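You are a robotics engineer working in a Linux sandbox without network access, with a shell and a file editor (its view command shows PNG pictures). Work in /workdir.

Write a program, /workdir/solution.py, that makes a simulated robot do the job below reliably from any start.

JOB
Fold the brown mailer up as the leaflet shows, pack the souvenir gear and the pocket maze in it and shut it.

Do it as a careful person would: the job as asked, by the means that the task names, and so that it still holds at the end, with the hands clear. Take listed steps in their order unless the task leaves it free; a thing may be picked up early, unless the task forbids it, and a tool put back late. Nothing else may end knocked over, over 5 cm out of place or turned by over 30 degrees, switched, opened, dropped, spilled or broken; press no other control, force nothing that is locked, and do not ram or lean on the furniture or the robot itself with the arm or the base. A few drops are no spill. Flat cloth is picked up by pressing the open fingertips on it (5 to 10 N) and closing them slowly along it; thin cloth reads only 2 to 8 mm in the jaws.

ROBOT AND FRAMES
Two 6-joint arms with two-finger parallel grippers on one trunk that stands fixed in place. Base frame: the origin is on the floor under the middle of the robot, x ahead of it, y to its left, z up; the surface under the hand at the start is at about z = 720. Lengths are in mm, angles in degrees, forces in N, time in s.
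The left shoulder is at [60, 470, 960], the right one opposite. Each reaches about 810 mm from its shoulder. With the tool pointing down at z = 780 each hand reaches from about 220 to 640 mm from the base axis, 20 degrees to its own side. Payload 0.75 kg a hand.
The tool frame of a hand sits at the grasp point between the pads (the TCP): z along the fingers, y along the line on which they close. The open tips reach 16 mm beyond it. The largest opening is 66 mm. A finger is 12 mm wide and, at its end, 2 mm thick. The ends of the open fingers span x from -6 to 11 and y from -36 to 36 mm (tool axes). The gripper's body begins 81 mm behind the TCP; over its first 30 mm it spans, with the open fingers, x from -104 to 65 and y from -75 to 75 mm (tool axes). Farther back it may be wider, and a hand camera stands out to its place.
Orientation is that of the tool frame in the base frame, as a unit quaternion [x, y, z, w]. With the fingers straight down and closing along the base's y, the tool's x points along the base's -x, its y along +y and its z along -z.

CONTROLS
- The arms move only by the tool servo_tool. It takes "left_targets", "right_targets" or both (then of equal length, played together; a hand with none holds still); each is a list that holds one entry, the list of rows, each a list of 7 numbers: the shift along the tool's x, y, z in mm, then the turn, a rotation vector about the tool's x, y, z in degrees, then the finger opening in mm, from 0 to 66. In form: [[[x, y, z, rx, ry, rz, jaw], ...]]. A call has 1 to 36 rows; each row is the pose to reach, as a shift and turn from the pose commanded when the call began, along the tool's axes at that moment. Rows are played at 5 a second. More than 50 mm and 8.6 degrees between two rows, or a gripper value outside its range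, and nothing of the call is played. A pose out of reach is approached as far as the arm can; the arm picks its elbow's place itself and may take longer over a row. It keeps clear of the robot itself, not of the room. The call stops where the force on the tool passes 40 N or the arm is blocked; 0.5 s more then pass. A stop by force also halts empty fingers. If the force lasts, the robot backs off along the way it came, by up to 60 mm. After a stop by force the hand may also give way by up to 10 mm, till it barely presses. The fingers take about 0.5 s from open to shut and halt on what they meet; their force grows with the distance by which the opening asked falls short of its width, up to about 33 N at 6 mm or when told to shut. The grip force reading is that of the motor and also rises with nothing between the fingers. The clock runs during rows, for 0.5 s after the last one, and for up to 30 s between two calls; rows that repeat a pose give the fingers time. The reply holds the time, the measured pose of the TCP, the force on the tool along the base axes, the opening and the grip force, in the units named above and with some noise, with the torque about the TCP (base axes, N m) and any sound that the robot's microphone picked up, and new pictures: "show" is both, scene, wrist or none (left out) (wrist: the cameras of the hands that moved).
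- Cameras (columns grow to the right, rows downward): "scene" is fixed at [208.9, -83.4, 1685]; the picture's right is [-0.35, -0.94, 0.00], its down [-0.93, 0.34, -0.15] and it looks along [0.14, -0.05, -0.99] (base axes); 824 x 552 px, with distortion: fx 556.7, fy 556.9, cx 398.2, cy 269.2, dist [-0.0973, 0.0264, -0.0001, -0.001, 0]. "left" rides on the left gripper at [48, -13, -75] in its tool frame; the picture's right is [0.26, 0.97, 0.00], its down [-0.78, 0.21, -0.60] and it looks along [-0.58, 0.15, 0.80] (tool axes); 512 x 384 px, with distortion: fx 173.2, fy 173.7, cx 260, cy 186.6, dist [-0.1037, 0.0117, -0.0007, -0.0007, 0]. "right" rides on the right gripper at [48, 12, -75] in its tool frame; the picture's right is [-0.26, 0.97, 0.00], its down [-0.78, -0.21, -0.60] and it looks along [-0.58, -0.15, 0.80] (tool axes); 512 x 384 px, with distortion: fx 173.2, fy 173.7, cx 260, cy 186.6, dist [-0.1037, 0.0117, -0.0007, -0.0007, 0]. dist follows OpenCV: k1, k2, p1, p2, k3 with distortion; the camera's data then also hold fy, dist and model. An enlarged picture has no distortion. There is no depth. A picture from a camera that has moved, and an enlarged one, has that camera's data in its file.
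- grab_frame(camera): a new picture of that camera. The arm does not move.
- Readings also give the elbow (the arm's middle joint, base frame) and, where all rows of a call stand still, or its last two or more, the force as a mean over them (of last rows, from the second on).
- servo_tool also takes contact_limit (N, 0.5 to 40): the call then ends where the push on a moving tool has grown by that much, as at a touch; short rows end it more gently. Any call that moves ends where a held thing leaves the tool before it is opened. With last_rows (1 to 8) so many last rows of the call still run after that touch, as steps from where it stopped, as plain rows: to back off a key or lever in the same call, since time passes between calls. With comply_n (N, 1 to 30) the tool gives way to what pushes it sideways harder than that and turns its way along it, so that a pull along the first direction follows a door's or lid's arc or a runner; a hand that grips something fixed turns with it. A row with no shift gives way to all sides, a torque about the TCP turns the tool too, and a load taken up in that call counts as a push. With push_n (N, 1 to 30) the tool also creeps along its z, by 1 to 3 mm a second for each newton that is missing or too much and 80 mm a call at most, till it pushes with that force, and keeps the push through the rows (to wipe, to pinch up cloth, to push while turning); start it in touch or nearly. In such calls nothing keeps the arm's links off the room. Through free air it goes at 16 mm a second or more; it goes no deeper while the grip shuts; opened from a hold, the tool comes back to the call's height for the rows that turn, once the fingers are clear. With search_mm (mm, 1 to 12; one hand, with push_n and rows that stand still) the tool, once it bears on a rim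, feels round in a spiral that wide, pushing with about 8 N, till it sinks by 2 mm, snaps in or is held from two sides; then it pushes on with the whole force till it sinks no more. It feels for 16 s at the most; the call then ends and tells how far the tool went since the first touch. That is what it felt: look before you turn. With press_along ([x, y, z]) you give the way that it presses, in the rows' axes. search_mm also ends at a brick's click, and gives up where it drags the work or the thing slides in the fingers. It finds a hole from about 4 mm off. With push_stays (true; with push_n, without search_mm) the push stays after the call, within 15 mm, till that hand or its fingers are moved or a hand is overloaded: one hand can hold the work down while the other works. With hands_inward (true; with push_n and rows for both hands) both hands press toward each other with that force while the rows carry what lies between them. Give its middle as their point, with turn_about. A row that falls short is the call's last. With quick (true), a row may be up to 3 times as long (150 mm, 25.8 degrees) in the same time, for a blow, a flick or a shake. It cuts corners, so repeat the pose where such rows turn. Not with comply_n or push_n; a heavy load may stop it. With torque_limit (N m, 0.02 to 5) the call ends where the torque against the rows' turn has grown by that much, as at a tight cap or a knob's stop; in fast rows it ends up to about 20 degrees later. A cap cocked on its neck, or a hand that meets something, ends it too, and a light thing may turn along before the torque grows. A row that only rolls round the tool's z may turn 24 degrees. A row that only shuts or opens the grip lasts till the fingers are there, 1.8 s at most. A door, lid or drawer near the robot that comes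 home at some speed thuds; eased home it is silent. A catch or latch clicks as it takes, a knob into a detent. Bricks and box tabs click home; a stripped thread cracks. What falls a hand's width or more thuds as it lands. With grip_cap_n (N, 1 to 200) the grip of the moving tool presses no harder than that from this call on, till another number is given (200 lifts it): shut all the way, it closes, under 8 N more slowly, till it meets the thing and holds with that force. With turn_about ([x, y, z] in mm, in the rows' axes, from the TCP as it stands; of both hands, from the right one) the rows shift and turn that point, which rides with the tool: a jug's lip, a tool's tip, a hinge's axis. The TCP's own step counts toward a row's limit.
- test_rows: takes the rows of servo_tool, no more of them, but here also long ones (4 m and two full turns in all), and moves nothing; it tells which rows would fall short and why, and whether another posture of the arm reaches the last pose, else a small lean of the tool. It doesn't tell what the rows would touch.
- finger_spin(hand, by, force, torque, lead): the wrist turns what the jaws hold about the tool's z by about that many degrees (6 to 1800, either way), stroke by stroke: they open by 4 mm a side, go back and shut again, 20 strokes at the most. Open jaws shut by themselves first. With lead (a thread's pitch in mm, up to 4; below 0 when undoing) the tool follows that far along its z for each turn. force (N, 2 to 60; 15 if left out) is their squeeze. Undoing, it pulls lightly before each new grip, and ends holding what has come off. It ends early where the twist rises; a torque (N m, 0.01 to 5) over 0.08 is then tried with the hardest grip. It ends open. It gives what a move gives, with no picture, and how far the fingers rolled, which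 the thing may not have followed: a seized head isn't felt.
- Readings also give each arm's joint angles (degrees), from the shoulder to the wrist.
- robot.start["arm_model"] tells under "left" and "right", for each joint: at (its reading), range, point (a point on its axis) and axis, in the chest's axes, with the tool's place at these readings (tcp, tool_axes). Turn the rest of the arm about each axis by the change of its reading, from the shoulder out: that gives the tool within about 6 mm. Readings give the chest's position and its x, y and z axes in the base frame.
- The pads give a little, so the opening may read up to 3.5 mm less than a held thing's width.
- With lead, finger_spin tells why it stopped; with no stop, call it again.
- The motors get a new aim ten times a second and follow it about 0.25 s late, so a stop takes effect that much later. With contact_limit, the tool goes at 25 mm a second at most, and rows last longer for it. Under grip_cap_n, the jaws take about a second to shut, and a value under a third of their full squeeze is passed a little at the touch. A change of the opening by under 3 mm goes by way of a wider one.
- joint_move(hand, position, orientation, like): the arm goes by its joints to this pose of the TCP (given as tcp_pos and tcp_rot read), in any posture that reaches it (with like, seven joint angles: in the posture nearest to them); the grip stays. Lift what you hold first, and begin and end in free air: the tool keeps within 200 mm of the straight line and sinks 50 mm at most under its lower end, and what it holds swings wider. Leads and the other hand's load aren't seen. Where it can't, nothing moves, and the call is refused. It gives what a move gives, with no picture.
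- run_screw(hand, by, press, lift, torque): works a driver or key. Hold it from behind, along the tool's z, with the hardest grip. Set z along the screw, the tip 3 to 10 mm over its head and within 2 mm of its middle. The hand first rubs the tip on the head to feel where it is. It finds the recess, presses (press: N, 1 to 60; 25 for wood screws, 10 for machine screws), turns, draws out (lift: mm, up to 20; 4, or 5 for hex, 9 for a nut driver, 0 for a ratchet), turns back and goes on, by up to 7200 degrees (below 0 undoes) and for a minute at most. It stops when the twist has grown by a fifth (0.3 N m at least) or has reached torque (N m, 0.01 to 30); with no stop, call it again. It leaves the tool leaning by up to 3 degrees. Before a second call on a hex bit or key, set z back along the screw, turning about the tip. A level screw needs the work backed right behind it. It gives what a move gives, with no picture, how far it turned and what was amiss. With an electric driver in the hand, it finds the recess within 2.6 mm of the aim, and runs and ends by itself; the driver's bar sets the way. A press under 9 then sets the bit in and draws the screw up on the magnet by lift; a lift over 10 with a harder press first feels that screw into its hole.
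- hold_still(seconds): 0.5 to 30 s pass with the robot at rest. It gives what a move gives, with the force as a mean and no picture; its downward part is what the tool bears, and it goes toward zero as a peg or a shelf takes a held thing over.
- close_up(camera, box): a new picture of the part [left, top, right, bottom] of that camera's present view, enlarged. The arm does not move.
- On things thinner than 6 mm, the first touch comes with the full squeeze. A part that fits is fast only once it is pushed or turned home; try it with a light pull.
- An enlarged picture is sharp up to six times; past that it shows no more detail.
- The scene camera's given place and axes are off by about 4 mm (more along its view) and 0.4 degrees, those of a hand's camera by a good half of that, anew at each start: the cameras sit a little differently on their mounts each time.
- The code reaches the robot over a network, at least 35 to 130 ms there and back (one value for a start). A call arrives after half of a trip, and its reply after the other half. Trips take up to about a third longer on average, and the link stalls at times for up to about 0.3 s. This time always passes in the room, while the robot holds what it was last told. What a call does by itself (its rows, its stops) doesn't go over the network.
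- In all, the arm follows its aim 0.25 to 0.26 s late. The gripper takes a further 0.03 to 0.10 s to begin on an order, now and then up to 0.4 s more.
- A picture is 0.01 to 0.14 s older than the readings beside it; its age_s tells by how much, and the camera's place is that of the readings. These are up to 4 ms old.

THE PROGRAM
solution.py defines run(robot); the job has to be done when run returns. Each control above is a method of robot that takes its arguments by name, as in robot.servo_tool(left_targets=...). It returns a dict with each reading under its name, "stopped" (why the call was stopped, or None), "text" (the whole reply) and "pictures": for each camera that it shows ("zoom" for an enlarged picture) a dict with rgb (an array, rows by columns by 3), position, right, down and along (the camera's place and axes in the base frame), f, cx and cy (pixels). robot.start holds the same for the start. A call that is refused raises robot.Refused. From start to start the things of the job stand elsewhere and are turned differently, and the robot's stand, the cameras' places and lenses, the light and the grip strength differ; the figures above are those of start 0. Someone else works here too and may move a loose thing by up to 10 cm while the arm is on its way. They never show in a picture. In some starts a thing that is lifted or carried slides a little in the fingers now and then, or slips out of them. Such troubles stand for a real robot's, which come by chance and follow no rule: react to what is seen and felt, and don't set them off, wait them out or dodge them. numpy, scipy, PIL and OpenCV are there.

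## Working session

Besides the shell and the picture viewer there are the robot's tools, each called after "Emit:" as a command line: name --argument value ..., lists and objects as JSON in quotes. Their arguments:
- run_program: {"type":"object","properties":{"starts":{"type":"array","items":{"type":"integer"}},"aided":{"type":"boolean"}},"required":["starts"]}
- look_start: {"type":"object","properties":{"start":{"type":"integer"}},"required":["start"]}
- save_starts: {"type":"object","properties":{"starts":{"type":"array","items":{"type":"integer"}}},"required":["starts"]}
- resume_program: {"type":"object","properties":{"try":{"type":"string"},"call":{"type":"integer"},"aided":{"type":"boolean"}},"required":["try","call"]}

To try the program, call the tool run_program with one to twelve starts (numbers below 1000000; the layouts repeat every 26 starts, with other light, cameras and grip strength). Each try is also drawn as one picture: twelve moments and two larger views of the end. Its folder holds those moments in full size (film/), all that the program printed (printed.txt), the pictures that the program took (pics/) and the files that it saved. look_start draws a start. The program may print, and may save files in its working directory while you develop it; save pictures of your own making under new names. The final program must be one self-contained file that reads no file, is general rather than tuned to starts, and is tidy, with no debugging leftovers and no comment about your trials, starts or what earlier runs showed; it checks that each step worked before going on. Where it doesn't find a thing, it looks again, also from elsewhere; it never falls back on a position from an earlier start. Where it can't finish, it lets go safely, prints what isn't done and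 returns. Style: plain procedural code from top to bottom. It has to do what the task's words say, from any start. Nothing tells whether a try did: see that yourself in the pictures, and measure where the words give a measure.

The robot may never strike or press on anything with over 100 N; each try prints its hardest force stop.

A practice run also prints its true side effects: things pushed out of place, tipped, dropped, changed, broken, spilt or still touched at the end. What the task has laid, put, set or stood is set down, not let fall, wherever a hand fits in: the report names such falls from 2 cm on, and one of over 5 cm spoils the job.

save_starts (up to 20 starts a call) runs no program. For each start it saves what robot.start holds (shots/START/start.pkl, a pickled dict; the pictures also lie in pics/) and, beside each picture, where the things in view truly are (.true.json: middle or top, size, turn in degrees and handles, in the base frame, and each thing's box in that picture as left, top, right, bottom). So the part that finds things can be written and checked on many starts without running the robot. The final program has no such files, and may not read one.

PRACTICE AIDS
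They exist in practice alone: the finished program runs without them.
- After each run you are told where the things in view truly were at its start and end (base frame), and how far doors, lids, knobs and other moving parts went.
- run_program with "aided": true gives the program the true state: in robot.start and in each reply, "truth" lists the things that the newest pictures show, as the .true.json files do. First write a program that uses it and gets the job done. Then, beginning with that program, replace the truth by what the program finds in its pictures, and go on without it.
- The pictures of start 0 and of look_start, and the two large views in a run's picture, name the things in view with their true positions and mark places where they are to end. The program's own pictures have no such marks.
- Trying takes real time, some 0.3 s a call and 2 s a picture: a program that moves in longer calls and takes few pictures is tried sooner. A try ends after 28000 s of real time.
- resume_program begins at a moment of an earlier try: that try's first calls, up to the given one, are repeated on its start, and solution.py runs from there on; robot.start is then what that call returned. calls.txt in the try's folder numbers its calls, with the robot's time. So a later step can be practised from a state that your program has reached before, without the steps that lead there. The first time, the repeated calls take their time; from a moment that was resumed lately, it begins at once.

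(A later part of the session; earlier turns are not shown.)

```bash
cd /workdir; ls; cat dev/core.py
```

```text
dev
pics
runs
shots
solution.py
start0
import cv2
import numpy as np
from scipy.optimize import least_squares
from scipy.spatial.transform import Rotation

S = {}
HANDS = ("left", "right")
SIDE = {"left": -1, "right": 1}
OTHER = {"left": "right", "right": "left"}
TABLE = 720.0


# ---------------------------------------------------------------- poses

def sin(a):
    return np.sin(np.radians(a))


def cos(a):
    return np.cos(np.radians(a))


def rx(a):
    c, s = cos(a), sin(a)
    return np.array([[1, 0, 0], [0, c, -s], [0, s, c]])


def ry(a):
    c, s = cos(a), sin(a)
    return np.array([[c, 0, s], [0, 1, 0], [-s, 0, c]])


def rz(a):
    c, s = cos(a), sin(a)
    return np.array([[c, -s, 0], [s, c, 0], [0, 0, 1]])


def pose(p, R=np.eye(3)):
    T = np.eye(4)
    T[:3, :3] = R
    T[:3, 3] = p
    return T


def inv(T):
    return pose(-T[:3, :3].T @ T[:3, 3], T[:3, :3].T)


def apply(T, P):
    return np.asarray(P, float) @ T[:3, :3].T + T[:3, 3]


def rotvec(R):
    return np.degrees(cv2.Rodrigues(np.ascontiguousarray(R))[0].ravel())


def turn(v):
    return cv2.Rodrigues(np.radians(np.asarray(v, float)))[0]


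def nudge(x):
    return pose(x[:3], turn(x[3:6]))


def unit(v):
    v = np.asarray(v, float)
    return v / np.linalg.norm(v)


def axes(z, y):
    z = unit(z)
    y = unit(np.asarray(y, float) - z * (np.asarray(y, float) @ z))
    return np.stack([np.cross(y, z), y, z], 1)


def blend(A, B, f):
    return pose(A[:3, 3] + (B[:3, 3] - A[:3, 3]) * f, A[:3, :3] @ turn(rotvec(A[:3, :3].T @ B[:3, :3]) * f))


def gap(A, B):
    return np.linalg.norm(A[:3, 3] - B[:3, 3]), np.linalg.norm(rotvec(A[:3, :3].T @ B[:3, :3]))


# ---------------------------------------------------------------- arm model

FLANGE = ry(90)
WRIST = 199.7
LOW = np.array([-170, -100, 8, -170, -100, -170])
HIGH = np.array([170, 69, 174, 170, 122, 172])


def chain(h, q):
    s = SIDE[h]
    shoulder = np.array([60, -470.0 * s, 960])
    R1 = rz(s * q[0])
    R2 = R1 @ ry(q[1])
    R3 = R2 @ ry(q[2] - 90)
    R4 = R3 @ rx(s * q[3])
    R5 = R4 @ ry(q[4])
    R6 = R5 @ rx(s * q[5])
    elbow = shoulder + R2 @ [60, 0, 300]
    wrist = elbow + R3[:, 0] * 300
    points = np.array([shoulder, shoulder, elbow, wrist, wrist, wrist])
    pins = np.array([s * R1[:, 2], R2[:, 1], R3[:, 1], s * R4[:, 0], R5[:, 1], s * R6[:, 0]])
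    return pose(wrist + R6[:, 0] * WRIST, R6 @ FLANGE), points, pins


def forward(h, q):
    return chain(h, q)[0]


def solve(h, T, like):
    """Joint angles for a tool pose, nearest to `like`; None if it is out of reach."""
    s = SIDE[h]
    w = T[:3, 3] - WRIST * T[:3, 2] - [60, -470.0 * s, 960]
    r, upper = np.hypot(w[0], w[1]), np.hypot(60, 300)
    d = np.hypot(r, w[2])
    if not 60 < d < upper + 299.5:
        return None
    q1 = np.degrees(np.arctan2(w[1], w[0]))
    lean = np.degrees(np.arctan2(r, w[2]) - np.arccos((upper ** 2 + d * d - 300 ** 2) / (2 * upper * d)))
    q2 = lean - np.degrees(np.arctan2(60, 300))
    q3 = np.degrees(np.arctan2(r - upper * sin(lean), w[2] - upper * cos(lean))) - q2
    W = (rz(q1) @ ry(q2 + q3 - 90)).T @ T[:3, :3] @ FLANGE.T
    found = []
    for g in (1, -1):
        q4, q6 = np.arctan2(g * W[1, 0], -g * W[2, 0]), np.arctan2(g * W[0, 1], g * W[0, 2])
        q5 = g * np.arccos(np.clip(W[0, 0], -1, 1))
        found.append(np.r_[s * q1, q2, q3, np.degrees([s * q4, q5, s * q6])])
    return min(found, key=lambda q: np.abs(q - like).sum())


def weight_torques(h, q):
    T, points, pins = chain(h, q)
    masses = ((0.8, (points[1] + points[2]) / 2, 2), (0.9, 0.4 * points[2] + 0.6 * points[3], 3),
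              (1.0, points[3] + 90 * T[:3, 2], 6))
    torque = np.zeros(6)
    for mass, centre, n in masses:
        arm = centre - points[:n]
        torque[:n] += mass * 9.81e-3 * (arm[:, 0] * pins[:n, 1] - arm[:, 1] * pins[:n, 0])
    return torque


def lead(h, q, way):
    """How far each joint's command has to lie off its angle to move it that way (friction and sag)."""
    g = weight_torques(h, q)
    up = np.array([0.14, 0.45, 0.38, 0.13, 0.22, 0.2]) - g * [0, 0.088, 0.04, 0.3, 0.35, 0] + S["trim"][h][0]
    down = -np.array([0.16, 0.9, 0.25, 0.1, 0.28, 0.2]) - g * [0, 0.205, 0.125, 0.3, 0.35, 0] + S["trim"][h][1]
    return (up + down) / 2 + way * (up - down) / 2


# ---------------------------------------------------------------- moving

def call(name, **args):
    reply = getattr(S["robot"], name)(**args)
    S["now"].update({k: v for k, v in reply.items() if k != "pictures"})
    return reply


def reading(h):
    return pose(S["now"][h + "_tcp_pos"], Rotation.from_quat(S["now"][h + "_tcp_rot"]).as_matrix())


def joints(h):
    q = np.delete(np.array(S["now"][h + "_joint angles"], float), 2)
    T, points, pins = chain(h, q)
    J = np.cross(pins, T[:3, 3] - points).T * np.pi / 180
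    return q + J.T @ np.linalg.solve(J @ J.T + 2 * np.eye(3), reading(h)[:3, 3] - T[:3, 3])


def tool(h):
    """Where the tool truly is, by the calibrated joints."""
    return forward(h, joints(h) + S["offset"][h])


def jump(h, T, like=None):
    """Free move by the joints; it also fixes the commanded pose."""
    q = solve(h, T, joints(h) if like is None else np.array(like, float)) - S["offset"][h]
    C = forward(h, q)
    call("joint_move", hand=h, position=C[:3, 3].tolist(),
         orientation=Rotation.from_matrix(C[:3, :3]).as_quat().tolist(), like=np.insert(q, 2, 0).tolist())
    S["command"][h], S["aim"][h], S["way"][h] = C, T, np.zeros(6)


def spaced(first, poses, step, twist=7.0):
    out = []
    for T in poses:
        d, a = gap(first, T)
        n = max(1, int(np.ceil(max(d / step, a / twist) - 1e-6)))
        out += [blend(first, T, (i + 1) / n) for i in range(n)]
        first = T
    return out


def commands(h, path, jaws):
    """Commanded poses that take the arm truly along the path; also the joints and ways they end in."""
    q, way, out = joints(h), S["way"][h].copy(), []
    for T, jaw in zip(path, jaws):
        goal = solve(h, T, q + S["offset"][h])
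        if goal is None:
            raise Failed("a pose is out of reach")
        goal = goal - S["offset"][h]
        moved = np.abs(goal - q) > 0.04
        new = np.where(moved, np.sign(goal - q), way)
        if new[1] != way[1] and np.abs(goal - q)[:3].max() < 1.5:
            out.append([(forward(h, q + lead(h, q, new * 0.8)), None)])
        else:
            out.append([])
        q, way = np.where(moved, goal, q), new
        out[-1].append((forward(h, goal + lead(h, goal, way)), jaw))
    return out, q, way


def play(paths, jaws=None, rest=0, **options):
    """Runs the hands along their paths, a pose a row. Returns why it stopped, or None."""
    n = max(len(p) for p in paths.values()) + rest
    plans = {}
    for h, path in paths.items():
        path = list(path) + [path[-1]] * (n - len(path))
        jaw = (jaws or {}).get(h, S["jaw"][h])
        jaw = [jaw] * n if np.isscalar(jaw) else list(jaw) + [jaw[-1]] * (n - len(jaw))
        plans[h], S["goal"][h], S["way"][h] = commands(h, path, jaw)
        S["aim"][h] = path[-1]
    rows = {h: [] for h in paths}
    last = {h: (S["command"][h], S["jaw"][h]) for h in paths}
    for k in range(n):
        for i in range(-max(len(plans[h][k]) for h in paths), 0):
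            nxt = {h: plans[h][k][i] if -i <= len(plans[h][k]) else last[h] for h in paths}
            parts = max(int(np.ceil(max(d / 48, a / 8.3, 0.1))) for d, a in (gap(last[h][0], nxt[h][0]) for h in paths))
            for h in paths:
                jaw = last[h][1] if nxt[h][1] is None else nxt[h][1]
                rows[h] += [(blend(last[h][0], nxt[h][0], (j + 1) / parts), jaw) for j in range(parts)]
                last[h] = rows[h][-1]
    total = len(next(iter(rows.values())))
    show = options.pop("show", None)
    for k in range(0, total, 36):
        args = dict(options)
        for h in paths:
            shifts = [(inv(S["command"][h]) @ T, jaw) for T, jaw in rows[h][k:k + 36]]
            args[h + "_targets"] = [[[*D[:3, 3].tolist(), *rotvec(D[:3, :3]).tolist(), float(jaw)] for D, jaw in shifts]]
            S["command"][h], S["jaw"][h] = rows[h][k:k + 36][-1]
        if show and k + 36 >= total:
            args["show"] = show
        S["reply"] = call("servo_tool", **args)
        if S["reply"]["stopped"]:
            print("stopped:", S["reply"]["stopped"])
            for h in paths:
                S["command"][h], S["aim"][h], S["way"][h] = reading(h), tool(h), np.zeros(6)
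            return S["reply"]["stopped"]
    return None


def move(h, poses, jaw=None, step=30.0, **options):
    poses = [poses] if isinstance(poses, np.ndarray) else poses
    return play({h: spaced(S["aim"][h], poses, step)}, None if jaw is None else {h: jaw}, **options)


def learn(h, gain=0.6):
    """After a move in free air: trims the leads by what the joints missed."""
    miss = np.clip(S["goal"][h] - joints(h), -0.5, 0.5) * gain
    for row, sign in ((0, 1), (1, -1)):
        S["trim"][h][row] += np.where(S["way"][h] == sign, miss, 0.4 * miss)
    S["trim"][h] = np.clip(S["trim"][h], -0.8, 0.8)


def settle(h, within=0.8, tries=3):
    for _ in range(tries):
        learn(h)
        if gap(tool(h), S["aim"][h])[0] < within:
            return
        play({h: [S["aim"][h]]})


class Failed(Exception):
    pass


def begin(robot):
    S.update(robot=robot, now={k: v for k, v in robot.start.items() if k != "pictures"}, command={}, aim={}, way={}, goal={})
    S["offset"] = {h: np.zeros(6) for h in HANDS}
    S["trim"] = {h: np.zeros((2, 6)) for h in HANDS}
    S["jaw"] = {h: 66.0 for h in HANDS}
```

```bash
cd /workdir; cat dev/cal0.py dev/dbg.py dev/e6.py; cat dev/u.py dev/show.py; ls dev runs
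```

```text
HALF=[(0,-100.8),(5.5,-102.3),(9.5,-106.3),(11,-111.8),(85.8,-111.8),(85.8,-109.7),(108,-108.3),(133.1,-94),(133.1,-59.8),(128.8,-55.5),(86,-55.5),(94,-54.3),(147.8,-54.3),(148.3,-50.2),(210.6,-47),(210.6,-38),(213.9,-35.4),(213.9,-19.6),(210.6,-17),(210.6,17),(213.9,19.6),(213.9,35.4),(210.6,38),(210.6,47),(148.3,50.2),(147.8,54.3),(94,54.3),(86,55.5),(128.8,55.5),(133.1,59.8),(133.1,94),(108,108.3),(85.8,109.7),(85.8,112.2),(78,112.2),(78,114.1),(85,115.1),(93,118.4),(102,124.6),(110.7,133.6),(120.2,146),(127,157.5),(127,188.6),(78,206.8),(78,213.8),(72.5,213.8),(72.5,244.5),(70.9,252.7),(66.2,259.7),(59.2,264.4),(51,266),(0,266)]
OUT=np.array(HALF+[(-u,v) for u,v in HALF[-2:0:-1]],float)
SLOTS=[np.array([(a,b),(a,d),(c,d),(c,b)],float) for a,c in ((79.6,83.5),(-83.5,-79.6)) for b,d in ((17,38.1),(-38.1,-17))]
def samples(polys,step=4):
    P=[];T=[]
    for poly in polys:
        for a,b in zip(poly,np.roll(poly,-1,0)):
            L=np.linalg.norm(b-a)
            if L<6: continue
            for f in (np.arange(int(L/step))+.5)/int(L/step):
                p=a+(b-a)*f
                if 53<abs(p[1])<56 and abs(p[0])<132: continue
                P.append([*p,2.4]);T.append([*(b-a)/L,0])
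    return np.array(P),np.array(T)
EP,ET=samples([OUT]+SLOTS)
EN=np.stack([ET[:,1],-ET[:,0],0*ET[:,0]],1)
def camera_pose(p): return pose(p['position'],np.stack([p['right'],p['down'],p['along']],1))
def project(p,C,P):
    d=(P-C[:3,3])@C[:3,:3]; z=np.maximum(d[...,2],1e-3); x=d[...,0]/z; y=d[...,1]/z
    if 'dist' in p:
        k1,k2,p1,p2,k3=p['dist']; r=np.minimum(x*x+y*y,9); g=1+k1*r+k2*r*r+k3*r**3
        x,y=x*g+2*p1*x*y+p2*(r+2*x*x), y*g+p1*(r+2*y*y)+2*p2*x*y
    return np.stack([p['cx']+p['f']*x,p['cy']+p.get('fy',p['f'])*y],-1)
def look(im,uv): return cv2.remap(im,uv[...,0].astype(np.float32),uv[...,1].astype(np.float32),cv2.INTER_LINEAR,borderValue=(np.nan,)*4)
def fitcam(p,C0):
    rgb=p['rgb'].astype(np.float32); lum=rgb.mean(2)
    dark=cv2.dilate((cv2.blur(lum,(7,7))<0.3*np.percentile(lum,85)).astype(np.uint8),np.ones((9,9)))>0
    f=np.clip((rgb[...,0]-rgb[...,2])/(lum+40),0,.4); f[dark]=np.nan
    g=cv2.GaussianBlur(np.nan_to_num(f),(0,0),1.5); g[dark]=np.nan
    best=-1e9
    for a in np.arange(-7,7.1,1):
        for b in np.arange(-7,7.1,1):
          for c in (-4,-2,0,2,4):
            Ck=C0@nudge(np.array([0,0,0,a,b,c])); s=np.nansum(look(g,project(p,Ck,EP-3*EN)[None])-look(g,project(p,Ck,EP+3*EN)[None]))
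            if s>best: best=s;C=Ck
    f=cv2.GaussianBlur(rgb[...,0]-.75*rgb[...,2],(0,0),.7); f[dark]=np.nan
    for rad in (8,6,4,3,2,2):
        uv=project(p,C,EP); t=project(p,C,EP+ET)-uv; t/=np.linalg.norm(t,axis=1)[:,None]+1e-9; n=np.stack([t[:,1],-t[:,0]],1); n*=np.sign(((project(p,C,EP+EN)-uv)*n).sum(1))[:,None]
        s=np.arange(-rad,rad+.01,.25); pr=look(f,uv[:,None]+n[:,None]*(s[None,:,None]-.6))-look(f,uv[:,None]+n[:,None]*(s[None,:,None]+.6))
        ok=np.isfinite(pr).all(1); pr=np.nan_to_num(pr); k=pr.argmax(1); ok&=(pr.max(1)>5)&(k>0)&(k<len(s)-1)
        d=s[k]; J=np.stack([((project(p,C@nudge(e*.01),EP)-uv)*n).sum(1)/.01 for e in np.eye(6)],1)
        x=np.zeros(6); W=np.diag([1/15]*3+[1/5]*3)
        for it in range(6):
            w=ok/(1+((d-J@x)/(rad/5))**2); H=(J.T*w)@J/.25+W@W; x=np.linalg.solve(H,(J.T*w)@d/.25)
        C=C@nudge(x)
    e=np.abs(d-J@x)
    return C,int((ok&(e<.7)).sum()),int(ok.sum()),H
DOWN=axes([0,0,-1],[0,1,0])
def calibrate():
    B=S['box']; obs=[]
    for h in HANDS: jump(h,pose([300,-380*SIDE[h],950],DOWN))
    for h in HANDS:
        s=SIDE[h]
        for x,y,z,tilt,pitch,spin in ((40,130,840,10,0,0),(70,60,810,35,0,-70),(110,40,830,5,-20,-80),(60,20,800,45,-10,10),(30,90,810,40,10,80),(90,110,830,10,-15,70)):
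            T=pose([B[0,3]+x,B[1,3]-s*y,z],rx(s*tilt)@ry(pitch)@DOWN@rz(s*spin))
            while solve(h,T,joints(h)) is None or solve(h,T,joints(h))[2]<45: T[1,3]-=s*10
            move(h,T,rest=1,show='wrist'); learn(h,.4); p=S['reply']['pictures'][h]
            C,g,n,H=fitcam(p,inv(B)@camera_pose(p))
            if g>80 and g>.75*n: obs.append((h,joints(h),inv(reading(h))@camera_pose(p),C,np.linalg.cholesky(np.linalg.inv(np.linalg.inv(H)+np.diag([.15]*3+[.04]*3)**2)).T))
        move(h,pose([300,-330*s,900],DOWN))
    mount={h:np.mean([o[2] for o in obs if o[0]==h],0) for h in HANDS}
    sig=np.r_[[.7,.3,.3,3,1.5,2.5,2,2,2,.25,.25,.25]*2,20,20,5]
    def parts(x): return {h:(x[12*i:12*i+6],mount[h]@nudge(x[12*i+6:12*i+12])) for i,h in enumerate(HANDS)},B@pose([x[24],x[25],0],rz(x[26]))
    def res(x):
        a,M=parts(x); R=[x/sig]
        for h,q,_,C,L in obs:
            D=inv(M@C)@forward(h,q+a[h][0])@a[h][1]; R.append(L@np.r_[D[:3,3],rotvec(D[:3,:3])])
        return np.concatenate(R)
    r=least_squares(res,np.zeros(27),method='lm'); a,S['box']=parts(r.x)
    S['offset']={h:a[h][0] for h in HANDS}; S['mount']={h:a[h][1] for h in HANDS}
    print('calib',len(obs),np.sqrt(np.mean(r.fun[27:]**2)),r.x,S['box'][:3,3])
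    for h in HANDS: S['aim'][h]=tool(h)
def relocate(h):
    p=call('grab_frame',camera=h)['pictures'][h]; W=tool(h)@S['mount'][h]
    C,g,n,H=fitcam(p,inv(S['box'])@W); B=W@inv(C); D=inv(S['box'])@B
    print('reloc',g,n,D[:3,3],rotvec(D[:3,:3]))
    S['box']=pose([B[0,3],B[1,3],720],rz(np.degrees(np.arctan2(B[1,0],B[0,0]))))

import pickle, os
np.set_printoptions(precision=1, suppress=True, linewidth=200)
_call = call
def call(name, **args):
    r = _call(name, **args); S['n'] = S.get('n', 0) + 1
    return r
def mark(tag):
    print('MARK', tag, 'call', S['n'], 't', S['now']['time'])
    pickle.dump({k: v for k, v in S.items() if k not in ('robot', 'reply')}, open(f"state_{S['n']}.pkl", 'wb'))
def restore(robot, run, n):
    S.update(pickle.load(open(f'/workdir/runs/{run}/state_{n}.pkl', 'rb'))); S['robot'] = robot
def err(h, tag='', off=(2.5, 0, 16)):
    M = inv(S['box']); A = M @ tool(h); B = M @ S['aim'][h]
    print(tag, h[0], 'tip', apply(A, off), 'err', apply(A, off) - apply(B, off), 'rot %.1f' % gap(A, B)[1], 'F', M[:3, :3] @ S['now'][h + '_contact_force'], 'w', S['now'][h + '_grip_width'], 'q', joints(h).round().astype(int))
def truth(tag='', cam='scene'):
    r = call('grab_frame', camera=cam)
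    d = {t['name'].replace('brown mailer ', ''): t for t in r['truth']}
    m = d.get('brown mailer', {})
    print(tag, 'TRUTH', m.get('centre'), m.get('yaw'), m.get('tilt'), {''.join(w[0] for w in k.split()): v['now'] for k, v in d.items() if 'now' in v and abs(v['now']) > 0.5})
    return d
def zoom_at(P, half):
    p = S['scene']; P = apply(S['box'], P); c = project(p, camera_pose(p), P); h = half * p['f'] / np.linalg.norm(P - p['position'])
    return call('close_up', camera='scene', box=[int(max(0, c[0] - 1.5 * h)), int(max(0, c[1] - h)), int(min(824, c[0] + 1.5 * h)), int(min(552, c[1] + h))])
def tip(P, R, off=(2.5, 0, 16)):
    return S['box'] @ pose(np.array(P, float) - R @ np.array(off, float), R)
def truth(tag='', cams=('scene','left','right')):
    d = {}
    for cam in cams:
        r = call('grab_frame', camera=cam)
        d.update({t['name'].replace('brown mailer ', ''): t for t in r['truth']})
    m = d.get('brown mailer', {})
    print(tag, 'TRUTH', m.get('centre'), m.get('yaw'), m.get('tilt'), {''.join(w[0] for w in k.split()): v['now'] for k, v in d.items() if 'now' in v and abs(v['now']) > 0.5})
    return d
def tr(tag=''):
    d = {t['name'].replace('brown mailer ', ''): t for t in S['reply'].get('truth', [])}
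    m = d.get('brown mailer', {})
    print(tag, 'T', m.get('centre'), m.get('yaw'), m.get('tilt'), {''.join(w[0] for w in k.split()): v['now'] for k, v in d.items() if 'now' in v and abs(v['now']) > 0.5})
def run(robot):
    restore(robot,'013_start8',25)
    h='left'
    def P(a,w,jaw,u=-149.5):
        return tip([u,0,w],axes([-sin(a),0,-cos(a)],[-1,0,0]),(2.5,-jaw/2,16))
    move(h,[P(45,60,66,-175)],jaw=66,step=5)
    RL=axes([sin(50),0,-cos(50)],[-1,0,0]); o=(2.5,33,16)
    move(h,tip([-225,0,40],RL,o)); relocate(h)
    RR=axes([-sin(50),0,-cos(50)],[0,1,0])
    RR=axes([-sin(48),0,-cos(48)],[-1,0,0])
    move('right',[tip([-60,0,80],RR),tip([-70,0,20],RR),tip([-70,0,7],RR)],jaw=0); settle('right')
    move('right',tip([-70,0,-0.5],RR),step=2); err('right')
    move(h,[tip([-218,0,2],RL,o),tip([-195,0,2],RL,o)],step=5,show='wrist'); err(h,'',o); tr()
    mark('under')
    def A(a,r): return tip([-88-r*cos(a),0,1+r*sin(a)],axes([sin(50),0,-cos(50)],[-1,0,0]),(2.5,0,16))
    move(h,[tip([-195,0,20],RL,o)],step=5)
    move(h,[A(10,100)],jaw=10,step=5); 
    a0=10
    for a in (30,50,70,90,110):
        r=max(45,100-(a-10)*1.0)
        move(h,[A(b,max(45,100-(b-10)*1.0)) for b in range(a0,a+1,5)],step=6,show='wrist'); truth(a,('scene','right')); err(h)
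        a0=max(10,a-45)
        move(h,[A(b,r) for b in range(a,a0-1,-5)],step=6,show='wrist'); truth('  back',('scene','right'))
    mark('end')
import pickle,json,cv2,numpy as np,glob,os
def start(i): return pickle.load(open(f'/workdir/shots/{i}/start.pkl','rb'))
def truth(i):
    d={}
    for c in ['scene','left','right']:
        d.update({x['name']:x for x in json.load(open(f'/workdir/shots/{i}/pics/000_{c}.true.json'))['things']})
    return d
def loadpic(path):
    p=json.load(open(path.replace('.png','.json')))
    p={k:(np.array(v) if isinstance(v,list) else v) for k,v in p.items()}
    p['rgb']=cv2.imread(path)[:,:,::-1].copy()
    return p
def proj(p,P):
    P=np.asarray(P,float); d=P-p['position']
    z=d@p['along']; x=d@p['right']/z; y=d@p['down']/z
    if 'dist' in p and p['dist'] is not None:
        k1,k2,p1,p2,k3=p['dist']; r=x*x+y*y; g=1+k1*r+k2*r*r+k3*r**3
        x,y=x*g+2*p1*x*y+p2*(r+2*x*x), y*g+p1*(r+2*y*y)+2*p2*x*y
    o=np.stack([p['cx']+p['f']*x,p['cy']+p.get('fy',p['f'])*y],-1)
    o[z<=0]=-1e4
    return o
def ray(p,uv):
    uv=np.asarray(uv,float).reshape(-1,1,2)
    K=np.array([[p['f'],0,p['cx']],[0,p.get('fy',p['f']),p['cy']],[0,0,1]])
    n=cv2.undistortPointsIter(uv,K,np.array(p.get('dist',np.zeros(5)),float),None,None,(3,50,1e-9)).reshape(-1,2)
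    return n[:,:1]*p['right']+n[:,1:]*p['down']+p['along']
def onz(p,uv,z):
    r=ray(p,uv); return p['position']+r*((z-p['position'][2])/r[:,2:])
def top(p,z,x0,x1,y0,y1,s):
    xs=np.arange(x1,x0,-s); ys=np.arange(y1,y0,-s)
    X,Y=np.meshgrid(xs,ys,indexing='ij')
    uv=proj(p,np.stack([X,Y,np.full_like(X,z)],-1)).astype(np.float32)
    return cv2.remap(p['rgb'],uv[...,0],uv[...,1],cv2.INTER_LINEAR)
def tile(ims,n):
    ims=list(ims)
    h=max(i.shape[0] for i in ims); w=max(i.shape[1] for i in ims)
    ims=[cv2.copyMakeBorder(i,0,h-i.shape[0],0,w-i.shape[1],0) for i in ims]
    while len(ims)%n: ims.append(np.zeros_like(ims[0]))
    return np.vstack([np.hstack(ims[k:k+n]) for k in range(0,len(ims),n)])
import sys
from u import *
run=glob.glob('/workdir/runs/'+sys.argv[1]+'*')[0]
pat=sys.argv[2].split(','); n=int(sys.argv[3]); sc=float(sys.argv[4]); sl=eval('np.s_['+(sys.argv[5] if len(sys.argv)>5 else ':')+']'); crop=eval('np.s_['+(sys.argv[6] if len(sys.argv)>6 else ':,:')+']')
f=sorted(x for p in pat for x in glob.glob(f'{run}/pics/*{p}*.png') if '000_' not in x) if pat!=['film'] else sorted(glob.glob(run+'/film/*.png'))
f=np.array(f)[sl]
ims=[]
for x in f:
    im=cv2.imread(x)[crop]; im=cv2.resize(im,None,fx=sc,fy=sc,interpolation=cv2.INTER_AREA if sc<1 else cv2.INTER_CUBIC); cv2.putText(im,os.path.basename(x)[:-4],(3,14),0,.5,(0,0,255),1); ims.append(im)
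cv2.imwrite('/workdir/pics/a.png',tile(ims,n)); print(len(ims))
dev:
cal.pkl
cal0.py
core.py
dbg.py
e1.py
e2.py
e3.py
e4.py
e5.py
e6.py
lib0.py
show.py
t1.py
t2.py
t3.py
t4.py
t5.py
u.py
vis0.py

runs:
003_start2
004_start8
005_start11
006_start8
007_start24
007_start8
008_start8
009_start8
010_start8
011_start8
012_start8
013_start8
014_start8
```

```bash
cd /workdir; ls runs/013_start8 runs/014_start8 runs/014_start8/pics; cat runs/014_start8/printed.txt; cat dev/e5.py; ls pics start0/pics
```

```text
runs/013_start8:
calls.txt
film
film.png
pics
printed.txt
solution.py
state_25.pkl

runs/014_start8:
calls.txt
film
film.png
pics
printed.txt
solution.py
state_34.pkl
state_66.pkl

runs/014_start8/pics:
037_left.json
037_left.png
041_left.json
041_left.png
048_left.json
048_left.png
052_left.json
052_left.png
054_scene.json
054_scene.png
055_right.json
055_right.png
056_left.json
056_left.png
057_scene.json
057_scene.png
058_right.json
058_right.png
059_left.json
059_left.png
061_scene.json
061_scene.png
062_right.json
062_right.png
063_left.json
063_left.png
064_scene.json
064_scene.png
065_right.json
065_right.png
066_left.json
066_left.png
068_scene.json
068_scene.png
069_right.json
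069_right.png
070_left.json
070_left.png
071_scene.json
071_scene.png
072_right.json
072_right.png
073_left.json
073_left.png
075_scene.json
075_scene.png
076_right.json
076_right.png
077_left.json
077_left.png
078_scene.json
078_scene.png
079_right.json
079_right.png
080_left.json
080_left.png
081_scene.json
081_scene.png
082_right.json
082_right.png
083_left.json
083_left.png
084_scene.json
084_scene.png
085_right.json
085_right.png
reloc 239 257 [ 4.4  2.6 -0.7] [0.2 0.  0.4]
 r tip [-70.2   1.7   2.6] err [-0.2  1.7  3.1] rot 0.5 F [ 7.1 -7.9  6.7] w 0.0 q [ 56  58  73  77  32 -15]
stopped: stopped in row 12 (left hand): the force on the tool passed its limit at 40 N (the readings are from after the stop); the commanded pose is now the measured one
 l tip [-216.6   -0.8    1.3] err [0. 0. 0.] rot 0.0 F [-3.5 -0.9  7.1] w 65.2 q [ 20  31 146 113  50 -83]
 T [322.0, 47.0, 721.0] -80.0 0 {'liw': 7.9}
MARK under call 34 t 82.4
30 TRUTH [325.0, 38.0, 722.0] -80.0 0 {'liw': 10.6, 'low': 0.7, 'lwt': 1.2}
 l tip [-157.1    1.1   44. ] err [0.2 1.1 3. ] rot 0.6 F [-2.6 -2.3 -6.7] w 9.7 q [ 27  28 143 116  47 -77]
  back TRUTH [325.0, 38.0, 722.0] -80.0 0 {'liw': 10.6, 'lwt': 1.2, 'low': 0.7}
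50 TRUTH [325.0, 38.0, 722.0] -80.0 0 {'low': 0.7, 'lwt': 1.2, 'liw': 10.6}
 l tip [-127.2    0.3   49.8] err [-0.6  0.3  2.8] rot 0.6 F [-3.9 -3.3  4.7] w 9.7 q [ 33  27 140 118  44 -73]
  back TRUTH [325.0, 38.0, 722.0] -80.0 0 {'liw': 10.6, 'lwt': 1.2, 'low': 0.7}
70 TRUTH [325.0, 38.0, 722.0] -80.0 0 {'low': 0.7, 'lwt': 1.2, 'liw': 10.6}
 l tip [-103.1    1.    47.7] err [0.3 1.  4.4] rot 0.4 F [-2.3 -0.5 -6.6] w 9.7 q [ 36  29 136 120  42 -71]
  back TRUTH [325.0, 38.0, 722.0] -80.0 0 {'lwt': 1.2, 'liw': 10.6, 'low': 0.7}
90 TRUTH [325.0, 38.0, 722.0] -80.0 0 {'low': 0.7, 'lwt': 1.2, 'liw': 10.6}
 l tip [-89.1   0.5  48.9] err [-1.1  0.5  2.9] rot 0.6 F [-4.4 -2.2  4.2] w 9.7 q [ 38  29 134 121  40 -70]
  back TRUTH [325.0, 38.0, 722.0] -80.0 0 {'lwt': 1.2, 'low': 0.7, 'liw': 10.6}
110 TRUTH [325.0, 38.0, 722.0] -80.0 0 {'low': 0.7, 'lwt': 1.2, 'liw': 10.6}
 l tip [-72.6   0.1  46.8] err [0.  0.1 3.5] rot 0.6 F [-4.4 -3.   3.8] w 9.7 q [ 40  30 131 122  39 -68]
  back TRUTH [325.0, 38.0, 722.0] -80.0 0 {'low': 0.7, 'lwt': 1.2, 'liw': 10.6}
MARK end call 66 t 129.5
def run(robot):
    begin(robot); S['scene']={k:v for k,v in robot.start['pictures']['scene'].items() if k!='rgb'}
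    print(os.getcwd(), os.path.exists('/workdir/runs'))
    m=[t for t in robot.start['truth'] if t['name']=='brown mailer'][0]
    S['box']=pose([m['centre'][0],m['centre'][1],720],rz(m['yaw']))
    calibrate(); mark('calibrated')
    RR=axes([-sin(35),0,-cos(35)],[-1,0,0])
    RL=axes([sin(10),0,-cos(10)],[-1,0,0]); o=(2.5,33,16)
    move('right',tip([40,0,60],RR),jaw=0); learn('right'); err('right')
    move('right',tip([40,0,10],RR),step=15); err('right'); settle('right'); err('right')
    move('right',tip([40,0,0],RR),step=3); err('right')
    move('left',tip([-220,0,60],RL,o)); learn('left'); err('left','',o)
    move('left',tip([-215,0,10],RL,o),step=15); err('left','',o); settle('left'); err('left','',o)
    mark('ready')
    for w in (6,4,3,2,1,0,-1,-2,-3,-1,0,1,2,3,4):
        move('left',tip([-215,0,w],RL,o),step=3); err('left',w,o)
    for u in (-220,-225,-220,-215,-210):
        move('left',tip([u,0,5],RL,o),step=3); err('left',u,o)
pics:
a.png
b.png
ov0.png
ov1.png
ov2.png
ov3.png
ov4.png

start0/pics:
000_left.json
000_left.png
000_right.json
000_right.png
000_scene.json
000_scene.png
```

View /workdir/start0/pics/000_scene.png

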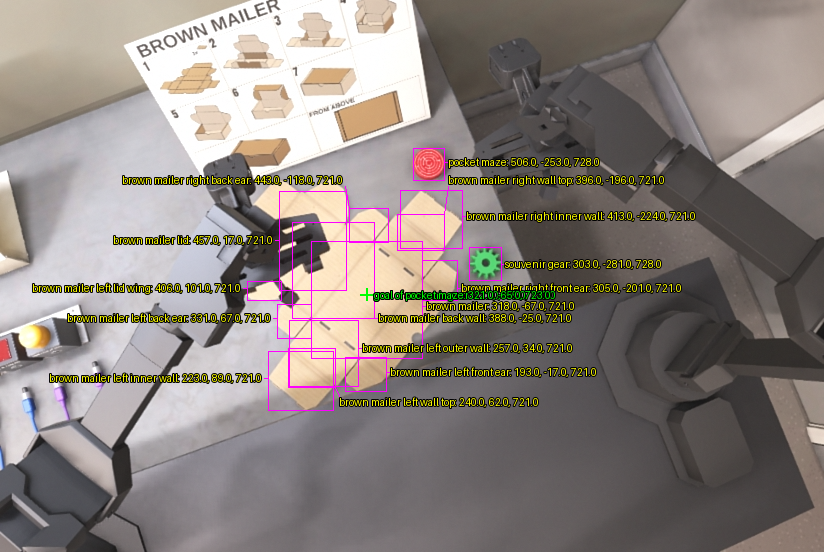

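View /workdir/runs/013_start8/film.png

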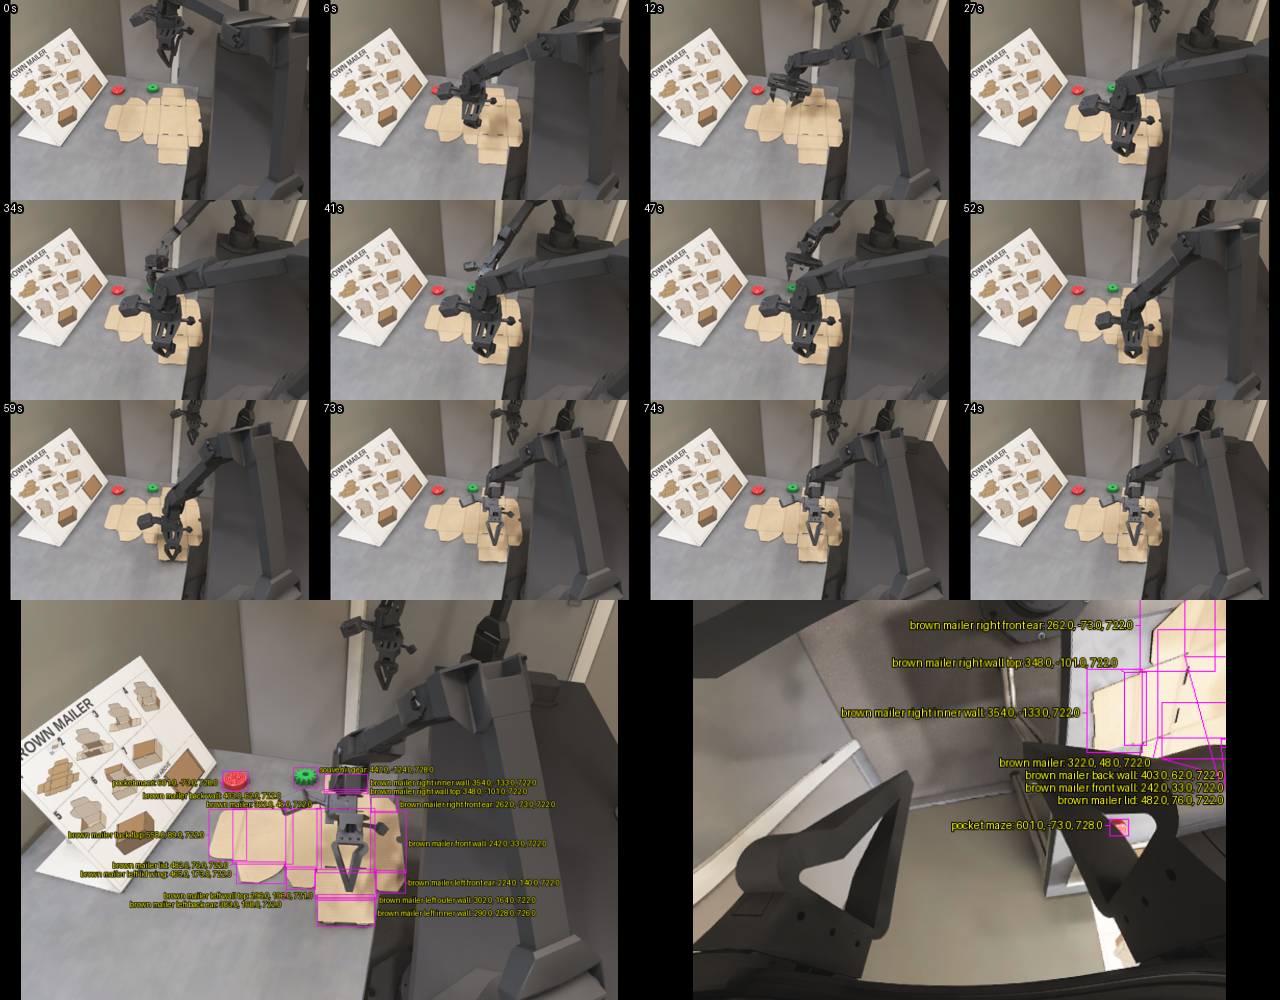

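```bash
cd /workdir; cat runs/013_start8/printed.txt; sed -n '/^def run/,$p' runs/013_start8/solution.py; cat runs/013_start8/calls.txt | head -40; python3 -c "
import json
for t in json.load(open('shots/8/pics/000_scene.true.json'))['things']: print(t)
"; nproc; python3 -c "import mujoco" 
```

```text
reloc 96 99 [-0.6  0.1  0.2] [-0.  -0.3 -0. ]
 l tip [-147.5    0.1    8.3] err [0.5 0.1 0.3] rot 0.2 F [-2.7 -2.3  3.3] w 66.0 q [ 46  26 124  -2  30  55]
 l tip [-146.1    1.7    3. ] err [1.9 1.7 2.5] rot 0.5 F [-3.8 -2.7  7.7] w 65.7 q [ 46  27 124  -1  29  55]
 l tip [-212.     1.7    0.6] err [1.9 1.7 1.9] rot 0.5 F [-3.8 -2.7  7.7] w 65.7 q [ 46  27 124  -1  29  55]
 l tip [-149.2    2.     3. ] err [1.8 2.  2.5] rot 0.6 F [-0.8  1.3  8.8] w 58.4 q [ 46  27 124  -1  29  55]
7.5
10 l tip [-148.2    1.6    3.3] err [-0.2  1.6  2.8] rot 0.6 F [-7.6 -2.   7.8] w 56.9 q [ 50  31 115 -11  45  67]
 T [322.0, 48.0, 721.0] -80.0 0 {'liw': 8.7, 'lwt': 4.2}
20 l tip [-147.8    1.6    3.4] err [0.2 1.6 2.9] rot 0.6 F [-8.2 -3.1  8.8] w 57.0 q [ 53  35 107 -15  58  72]
 T [322.0, 48.0, 721.0] -80.0 0 {'liw': 14.4, 'lwt': 8.6}
30 l tip [-147.7    1.2    3.4] err [0.3 1.2 2.9] rot 0.6 F [-8.9 -2.9  8. ] w 56.5 q [ 55  40  98 -17  71  74]
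 T [322.0, 47.0, 721.0] -80.0 0 {'liw': 21.1, 'lwt': 11.9}
45 l tip [-147.8    0.9    2.4] err [0.2 0.9 1.9] rot 0.7 F [-8.1 -3.2  6.3] w 55.6 q [ 58  50  84 -20  90  76]
 T [322.0, 48.0, 721.0] -80.0 0 {'liw': 8.7}
MARK lifted call 25 t 63.0
 T [322.0, 47.0, 722.0] -80.0 0 {'liw': 8.7}
 T [322.0, 48.0, 722.0] -80.0 0 {'liw': 8.7}
 TRUTH [322.0, 48.0, 722.0] -80.0 0 {'liw': 8.7}
def run(robot):
    restore(robot,'008_start8',16)
    h='left'
    def P(a,w,jaw,u=-149.5):
        return tip([u,0,w],axes([-sin(a),0,-cos(a)],[-1,0,0]),(2.5,-jaw/2,16))
    move(h,P(-1.6,40,66),jaw=66); learn(h); relocate(h)
    move(h,P(-1.6,8,66,-148),step=10); settle(h); err(h,'',(2.5,-33,16))
    move(h,P(-1.6,0.5,66,-148),step=2); err(h,'',(2.5,-33,16)); err(h,'',(2.5,33,16))
    move(h,P(-1.6,0.5,66,-148),jaw=56,rest=2,show='wrist'); err(h,'',(2.5,-30,16)); print(S['now']['left_grip_force'])
    for a in (10,20,30,45):
        play({h:spaced(S['aim'][h],[P(b,0.5,60,-148) for b in np.arange(a-9,a+1,3)],5,3)},show='wrist'); err(h,a,(2.5,-30,16)); tr()
    mark('lifted')
    move(h,S['aim'][h],jaw=66,rest=2,show='wrist'); tr()
    move(h,[P(45,60,66,-175)],step=5,show='wrist'); tr()
    call('hold_still',seconds=5); truth()
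1 2.0 s joint_move
2 3.7 s joint_move
3 6.1 s servo_tool
4 9.6 s servo_tool
5 12.2 s servo_tool
6 16.9 s servo_tool
7 20.9 s servo_tool
8 23.5 s servo_tool
9 26.9 s servo_tool
10 29.9 s servo_tool
11 33.8 s servo_tool
12 36.3 s servo_tool
13 41.1 s servo_tool
14 44.7 s servo_tool
15 47.3 s servo_tool
16 50.6 s servo_tool
17 52.4 s servo_tool
18 52.5 s grab_frame
19 54.5 s servo_tool
20 55.9 s servo_tool
21 57.1 s servo_tool
22 58.5 s servo_tool
23 59.9 s servo_tool
24 61.4 s servo_tool
25 63.0 s servo_tool
26 64.2 s servo_tool
27 67.9 s servo_tool
28 73.4 s hold_still
29 73.5 s grab_frame
30 73.6 s grab_frame
31 73.7 s grab_frame
{'name': 'brown mailer', 'centre': [320.0, 51.0, 721.0], 'size': [176.0, 105.0, 3.0], 'yaw': -80.0, 'tilt': 0, 'foot_top_z': [720.0, 723.0], 'box': [409, 289, 488, 378]}
{'name': 'souvenir gear', 'centre': [447.0, -124.0, 728.0], 'size': [55.0, 55.0, 17.0], 'yaw': 79.0, 'tilt': 0, 'foot_top_z': [720.0, 737.0], 'box': [376, 231, 409, 259]}
{'name': 'brown mailer inside', 'top': [324.0, 51.0, 723.0], 'size': [132.0, 78.0], 'yaw': -80.0}
{'name': 'pocket maze', 'centre': [601.0, -73.0, 728.0], 'size': [56.0, 56.0, 16.0], 'yaw': 18.0, 'tilt': 0, 'foot_top_z': [720.0, 736.0], 'box': [278, 236, 313, 263]}
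{'name': 'brown mailer right inner wall', 'centre': [351.0, -130.0, 721.0], 'handles': [[354.0, -151.0, 721.0]], 'moves': 'turns', 'axis': [-0.99, -0.17, 0.0], 'pivot': [346.0, -101.0, 721.0], 'now': 0.0, 'shut_open': [90.0, 0.0], 'box': [419, 242, 480, 266]}
{'name': 'brown mailer right wall top', 'centre': [345.0, -98.0, 721.0], 'moves': 'turns', 'axis': [-0.99, -0.17, 0.0], 'pivot': [345.0, -94.0, 721.0], 'now': 0.0, 'shut_open': [90.0, 0.0], 'box': [419, 263, 480, 267]}
{'name': 'brown mailer right outer wall', 'centre': [340.0, -66.0, 721.0], 'moves': 'turns', 'axis': [-0.99, -0.17, 0.0], 'pivot': [335.0, -36.0, 721.0], 'now': -0.0, 'shut_open': [90.0, 0.0], 'box': [415, 265, 484, 291]}
{'name': 'brown mailer right back ear', 'centre': [418.0, -42.0, 721.0], 'handles': [[417.0, -60.0, 721.0]], 'moves': 'turns', 'axis': [-0.99, -0.17, 0.0], 'pivot': [416.0, -19.0, 721.0], 'now': 0.0, 'shut_open': [90.0, 0.0], 'box': [379, 269, 415, 290]}
{'name': 'brown mailer right front ear', 'centre': [259.0, -69.0, 721.0], 'handles': [[265.0, -86.0, 721.0]], 'moves': 'turns', 'axis': [-0.99, -0.17, 0.0], 'pivot': [253.0, -47.0, 721.0], 'now': -0.0, 'shut_open': [90.0, 0.0], 'box': [484, 274, 520, 295]}
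{'name': 'brown mailer right lid wing', 'centre': [497.0, -19.0, 721.0], 'handles': [[511.0, -38.0, 721.0]], 'moves': 'turns', 'axis': [-0.99, -0.17, 0.0], 'pivot': [492.0, 2.0, 721.0], 'now': 0.0, 'shut_open': [90.0, 0.0], 'box': [317, 269, 375, 291]}
{'name': 'brown mailer left outer wall', 'centre': [301.0, 167.0, 721.0], 'moves': 'turns', 'axis': [0.99, 0.17, 0.0], 'pivot': [306.0, 138.0, 721.0], 'now': -0.0, 'shut_open': [90.0, 0.0], 'box': [405, 373, 490, 414]}
{'name': 'brown mailer back wall', 'centre': [401.0, 64.0, 721.0], 'moves': 'turns', 'axis': [0.17, -0.99, 0.0], 'pivot': [372.0, 60.0, 721.0], 'now': -0.0, 'shut_open': [90.0, 0.0], 'box': [365, 288, 415, 372]}
{'name': 'brown mailer left back ear', 'centre': [382.0, 171.0, 721.0], 'handles': [[375.0, 187.0, 721.0]], 'moves': 'turns', 'axis': [0.99, 0.17, 0.0], 'pivot': [388.0, 148.0, 721.0], 'now': 0.0, 'shut_open': [90.0, 0.0], 'box': [366, 370, 407, 400]}
{'name': 'brown mailer left wall top', 'centre': [295.0, 200.0, 721.0], 'moves': 'turns', 'axis': [0.99, 0.17, 0.0], 'pivot': [296.0, 196.0, 721.0], 'now': 0.0, 'shut_open': [90.0, 0.0], 'box': [409, 408, 487, 416]}
{'name': 'brown mailer front wall', 'centre': [240.0, 37.0, 721.0], 'moves': 'turns', 'axis': [-0.17, 0.99, 0.0], 'pivot': [269.0, 42.0, 721.0], 'now': -0.0, 'shut_open': [90.0, 0.0], 'box': [483, 293, 532, 379]}
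{'name': 'brown mailer left front ear', 'centre': [223.0, 144.0, 721.0], 'handles': [[224.0, 162.0, 721.0]], 'moves': 'turns', 'axis': [0.99, 0.17, 0.0], 'pivot': [225.0, 121.0, 721.0], 'now': -0.0, 'shut_open': [90.0, 0.0], 'box': [489, 375, 530, 406]}
2
```

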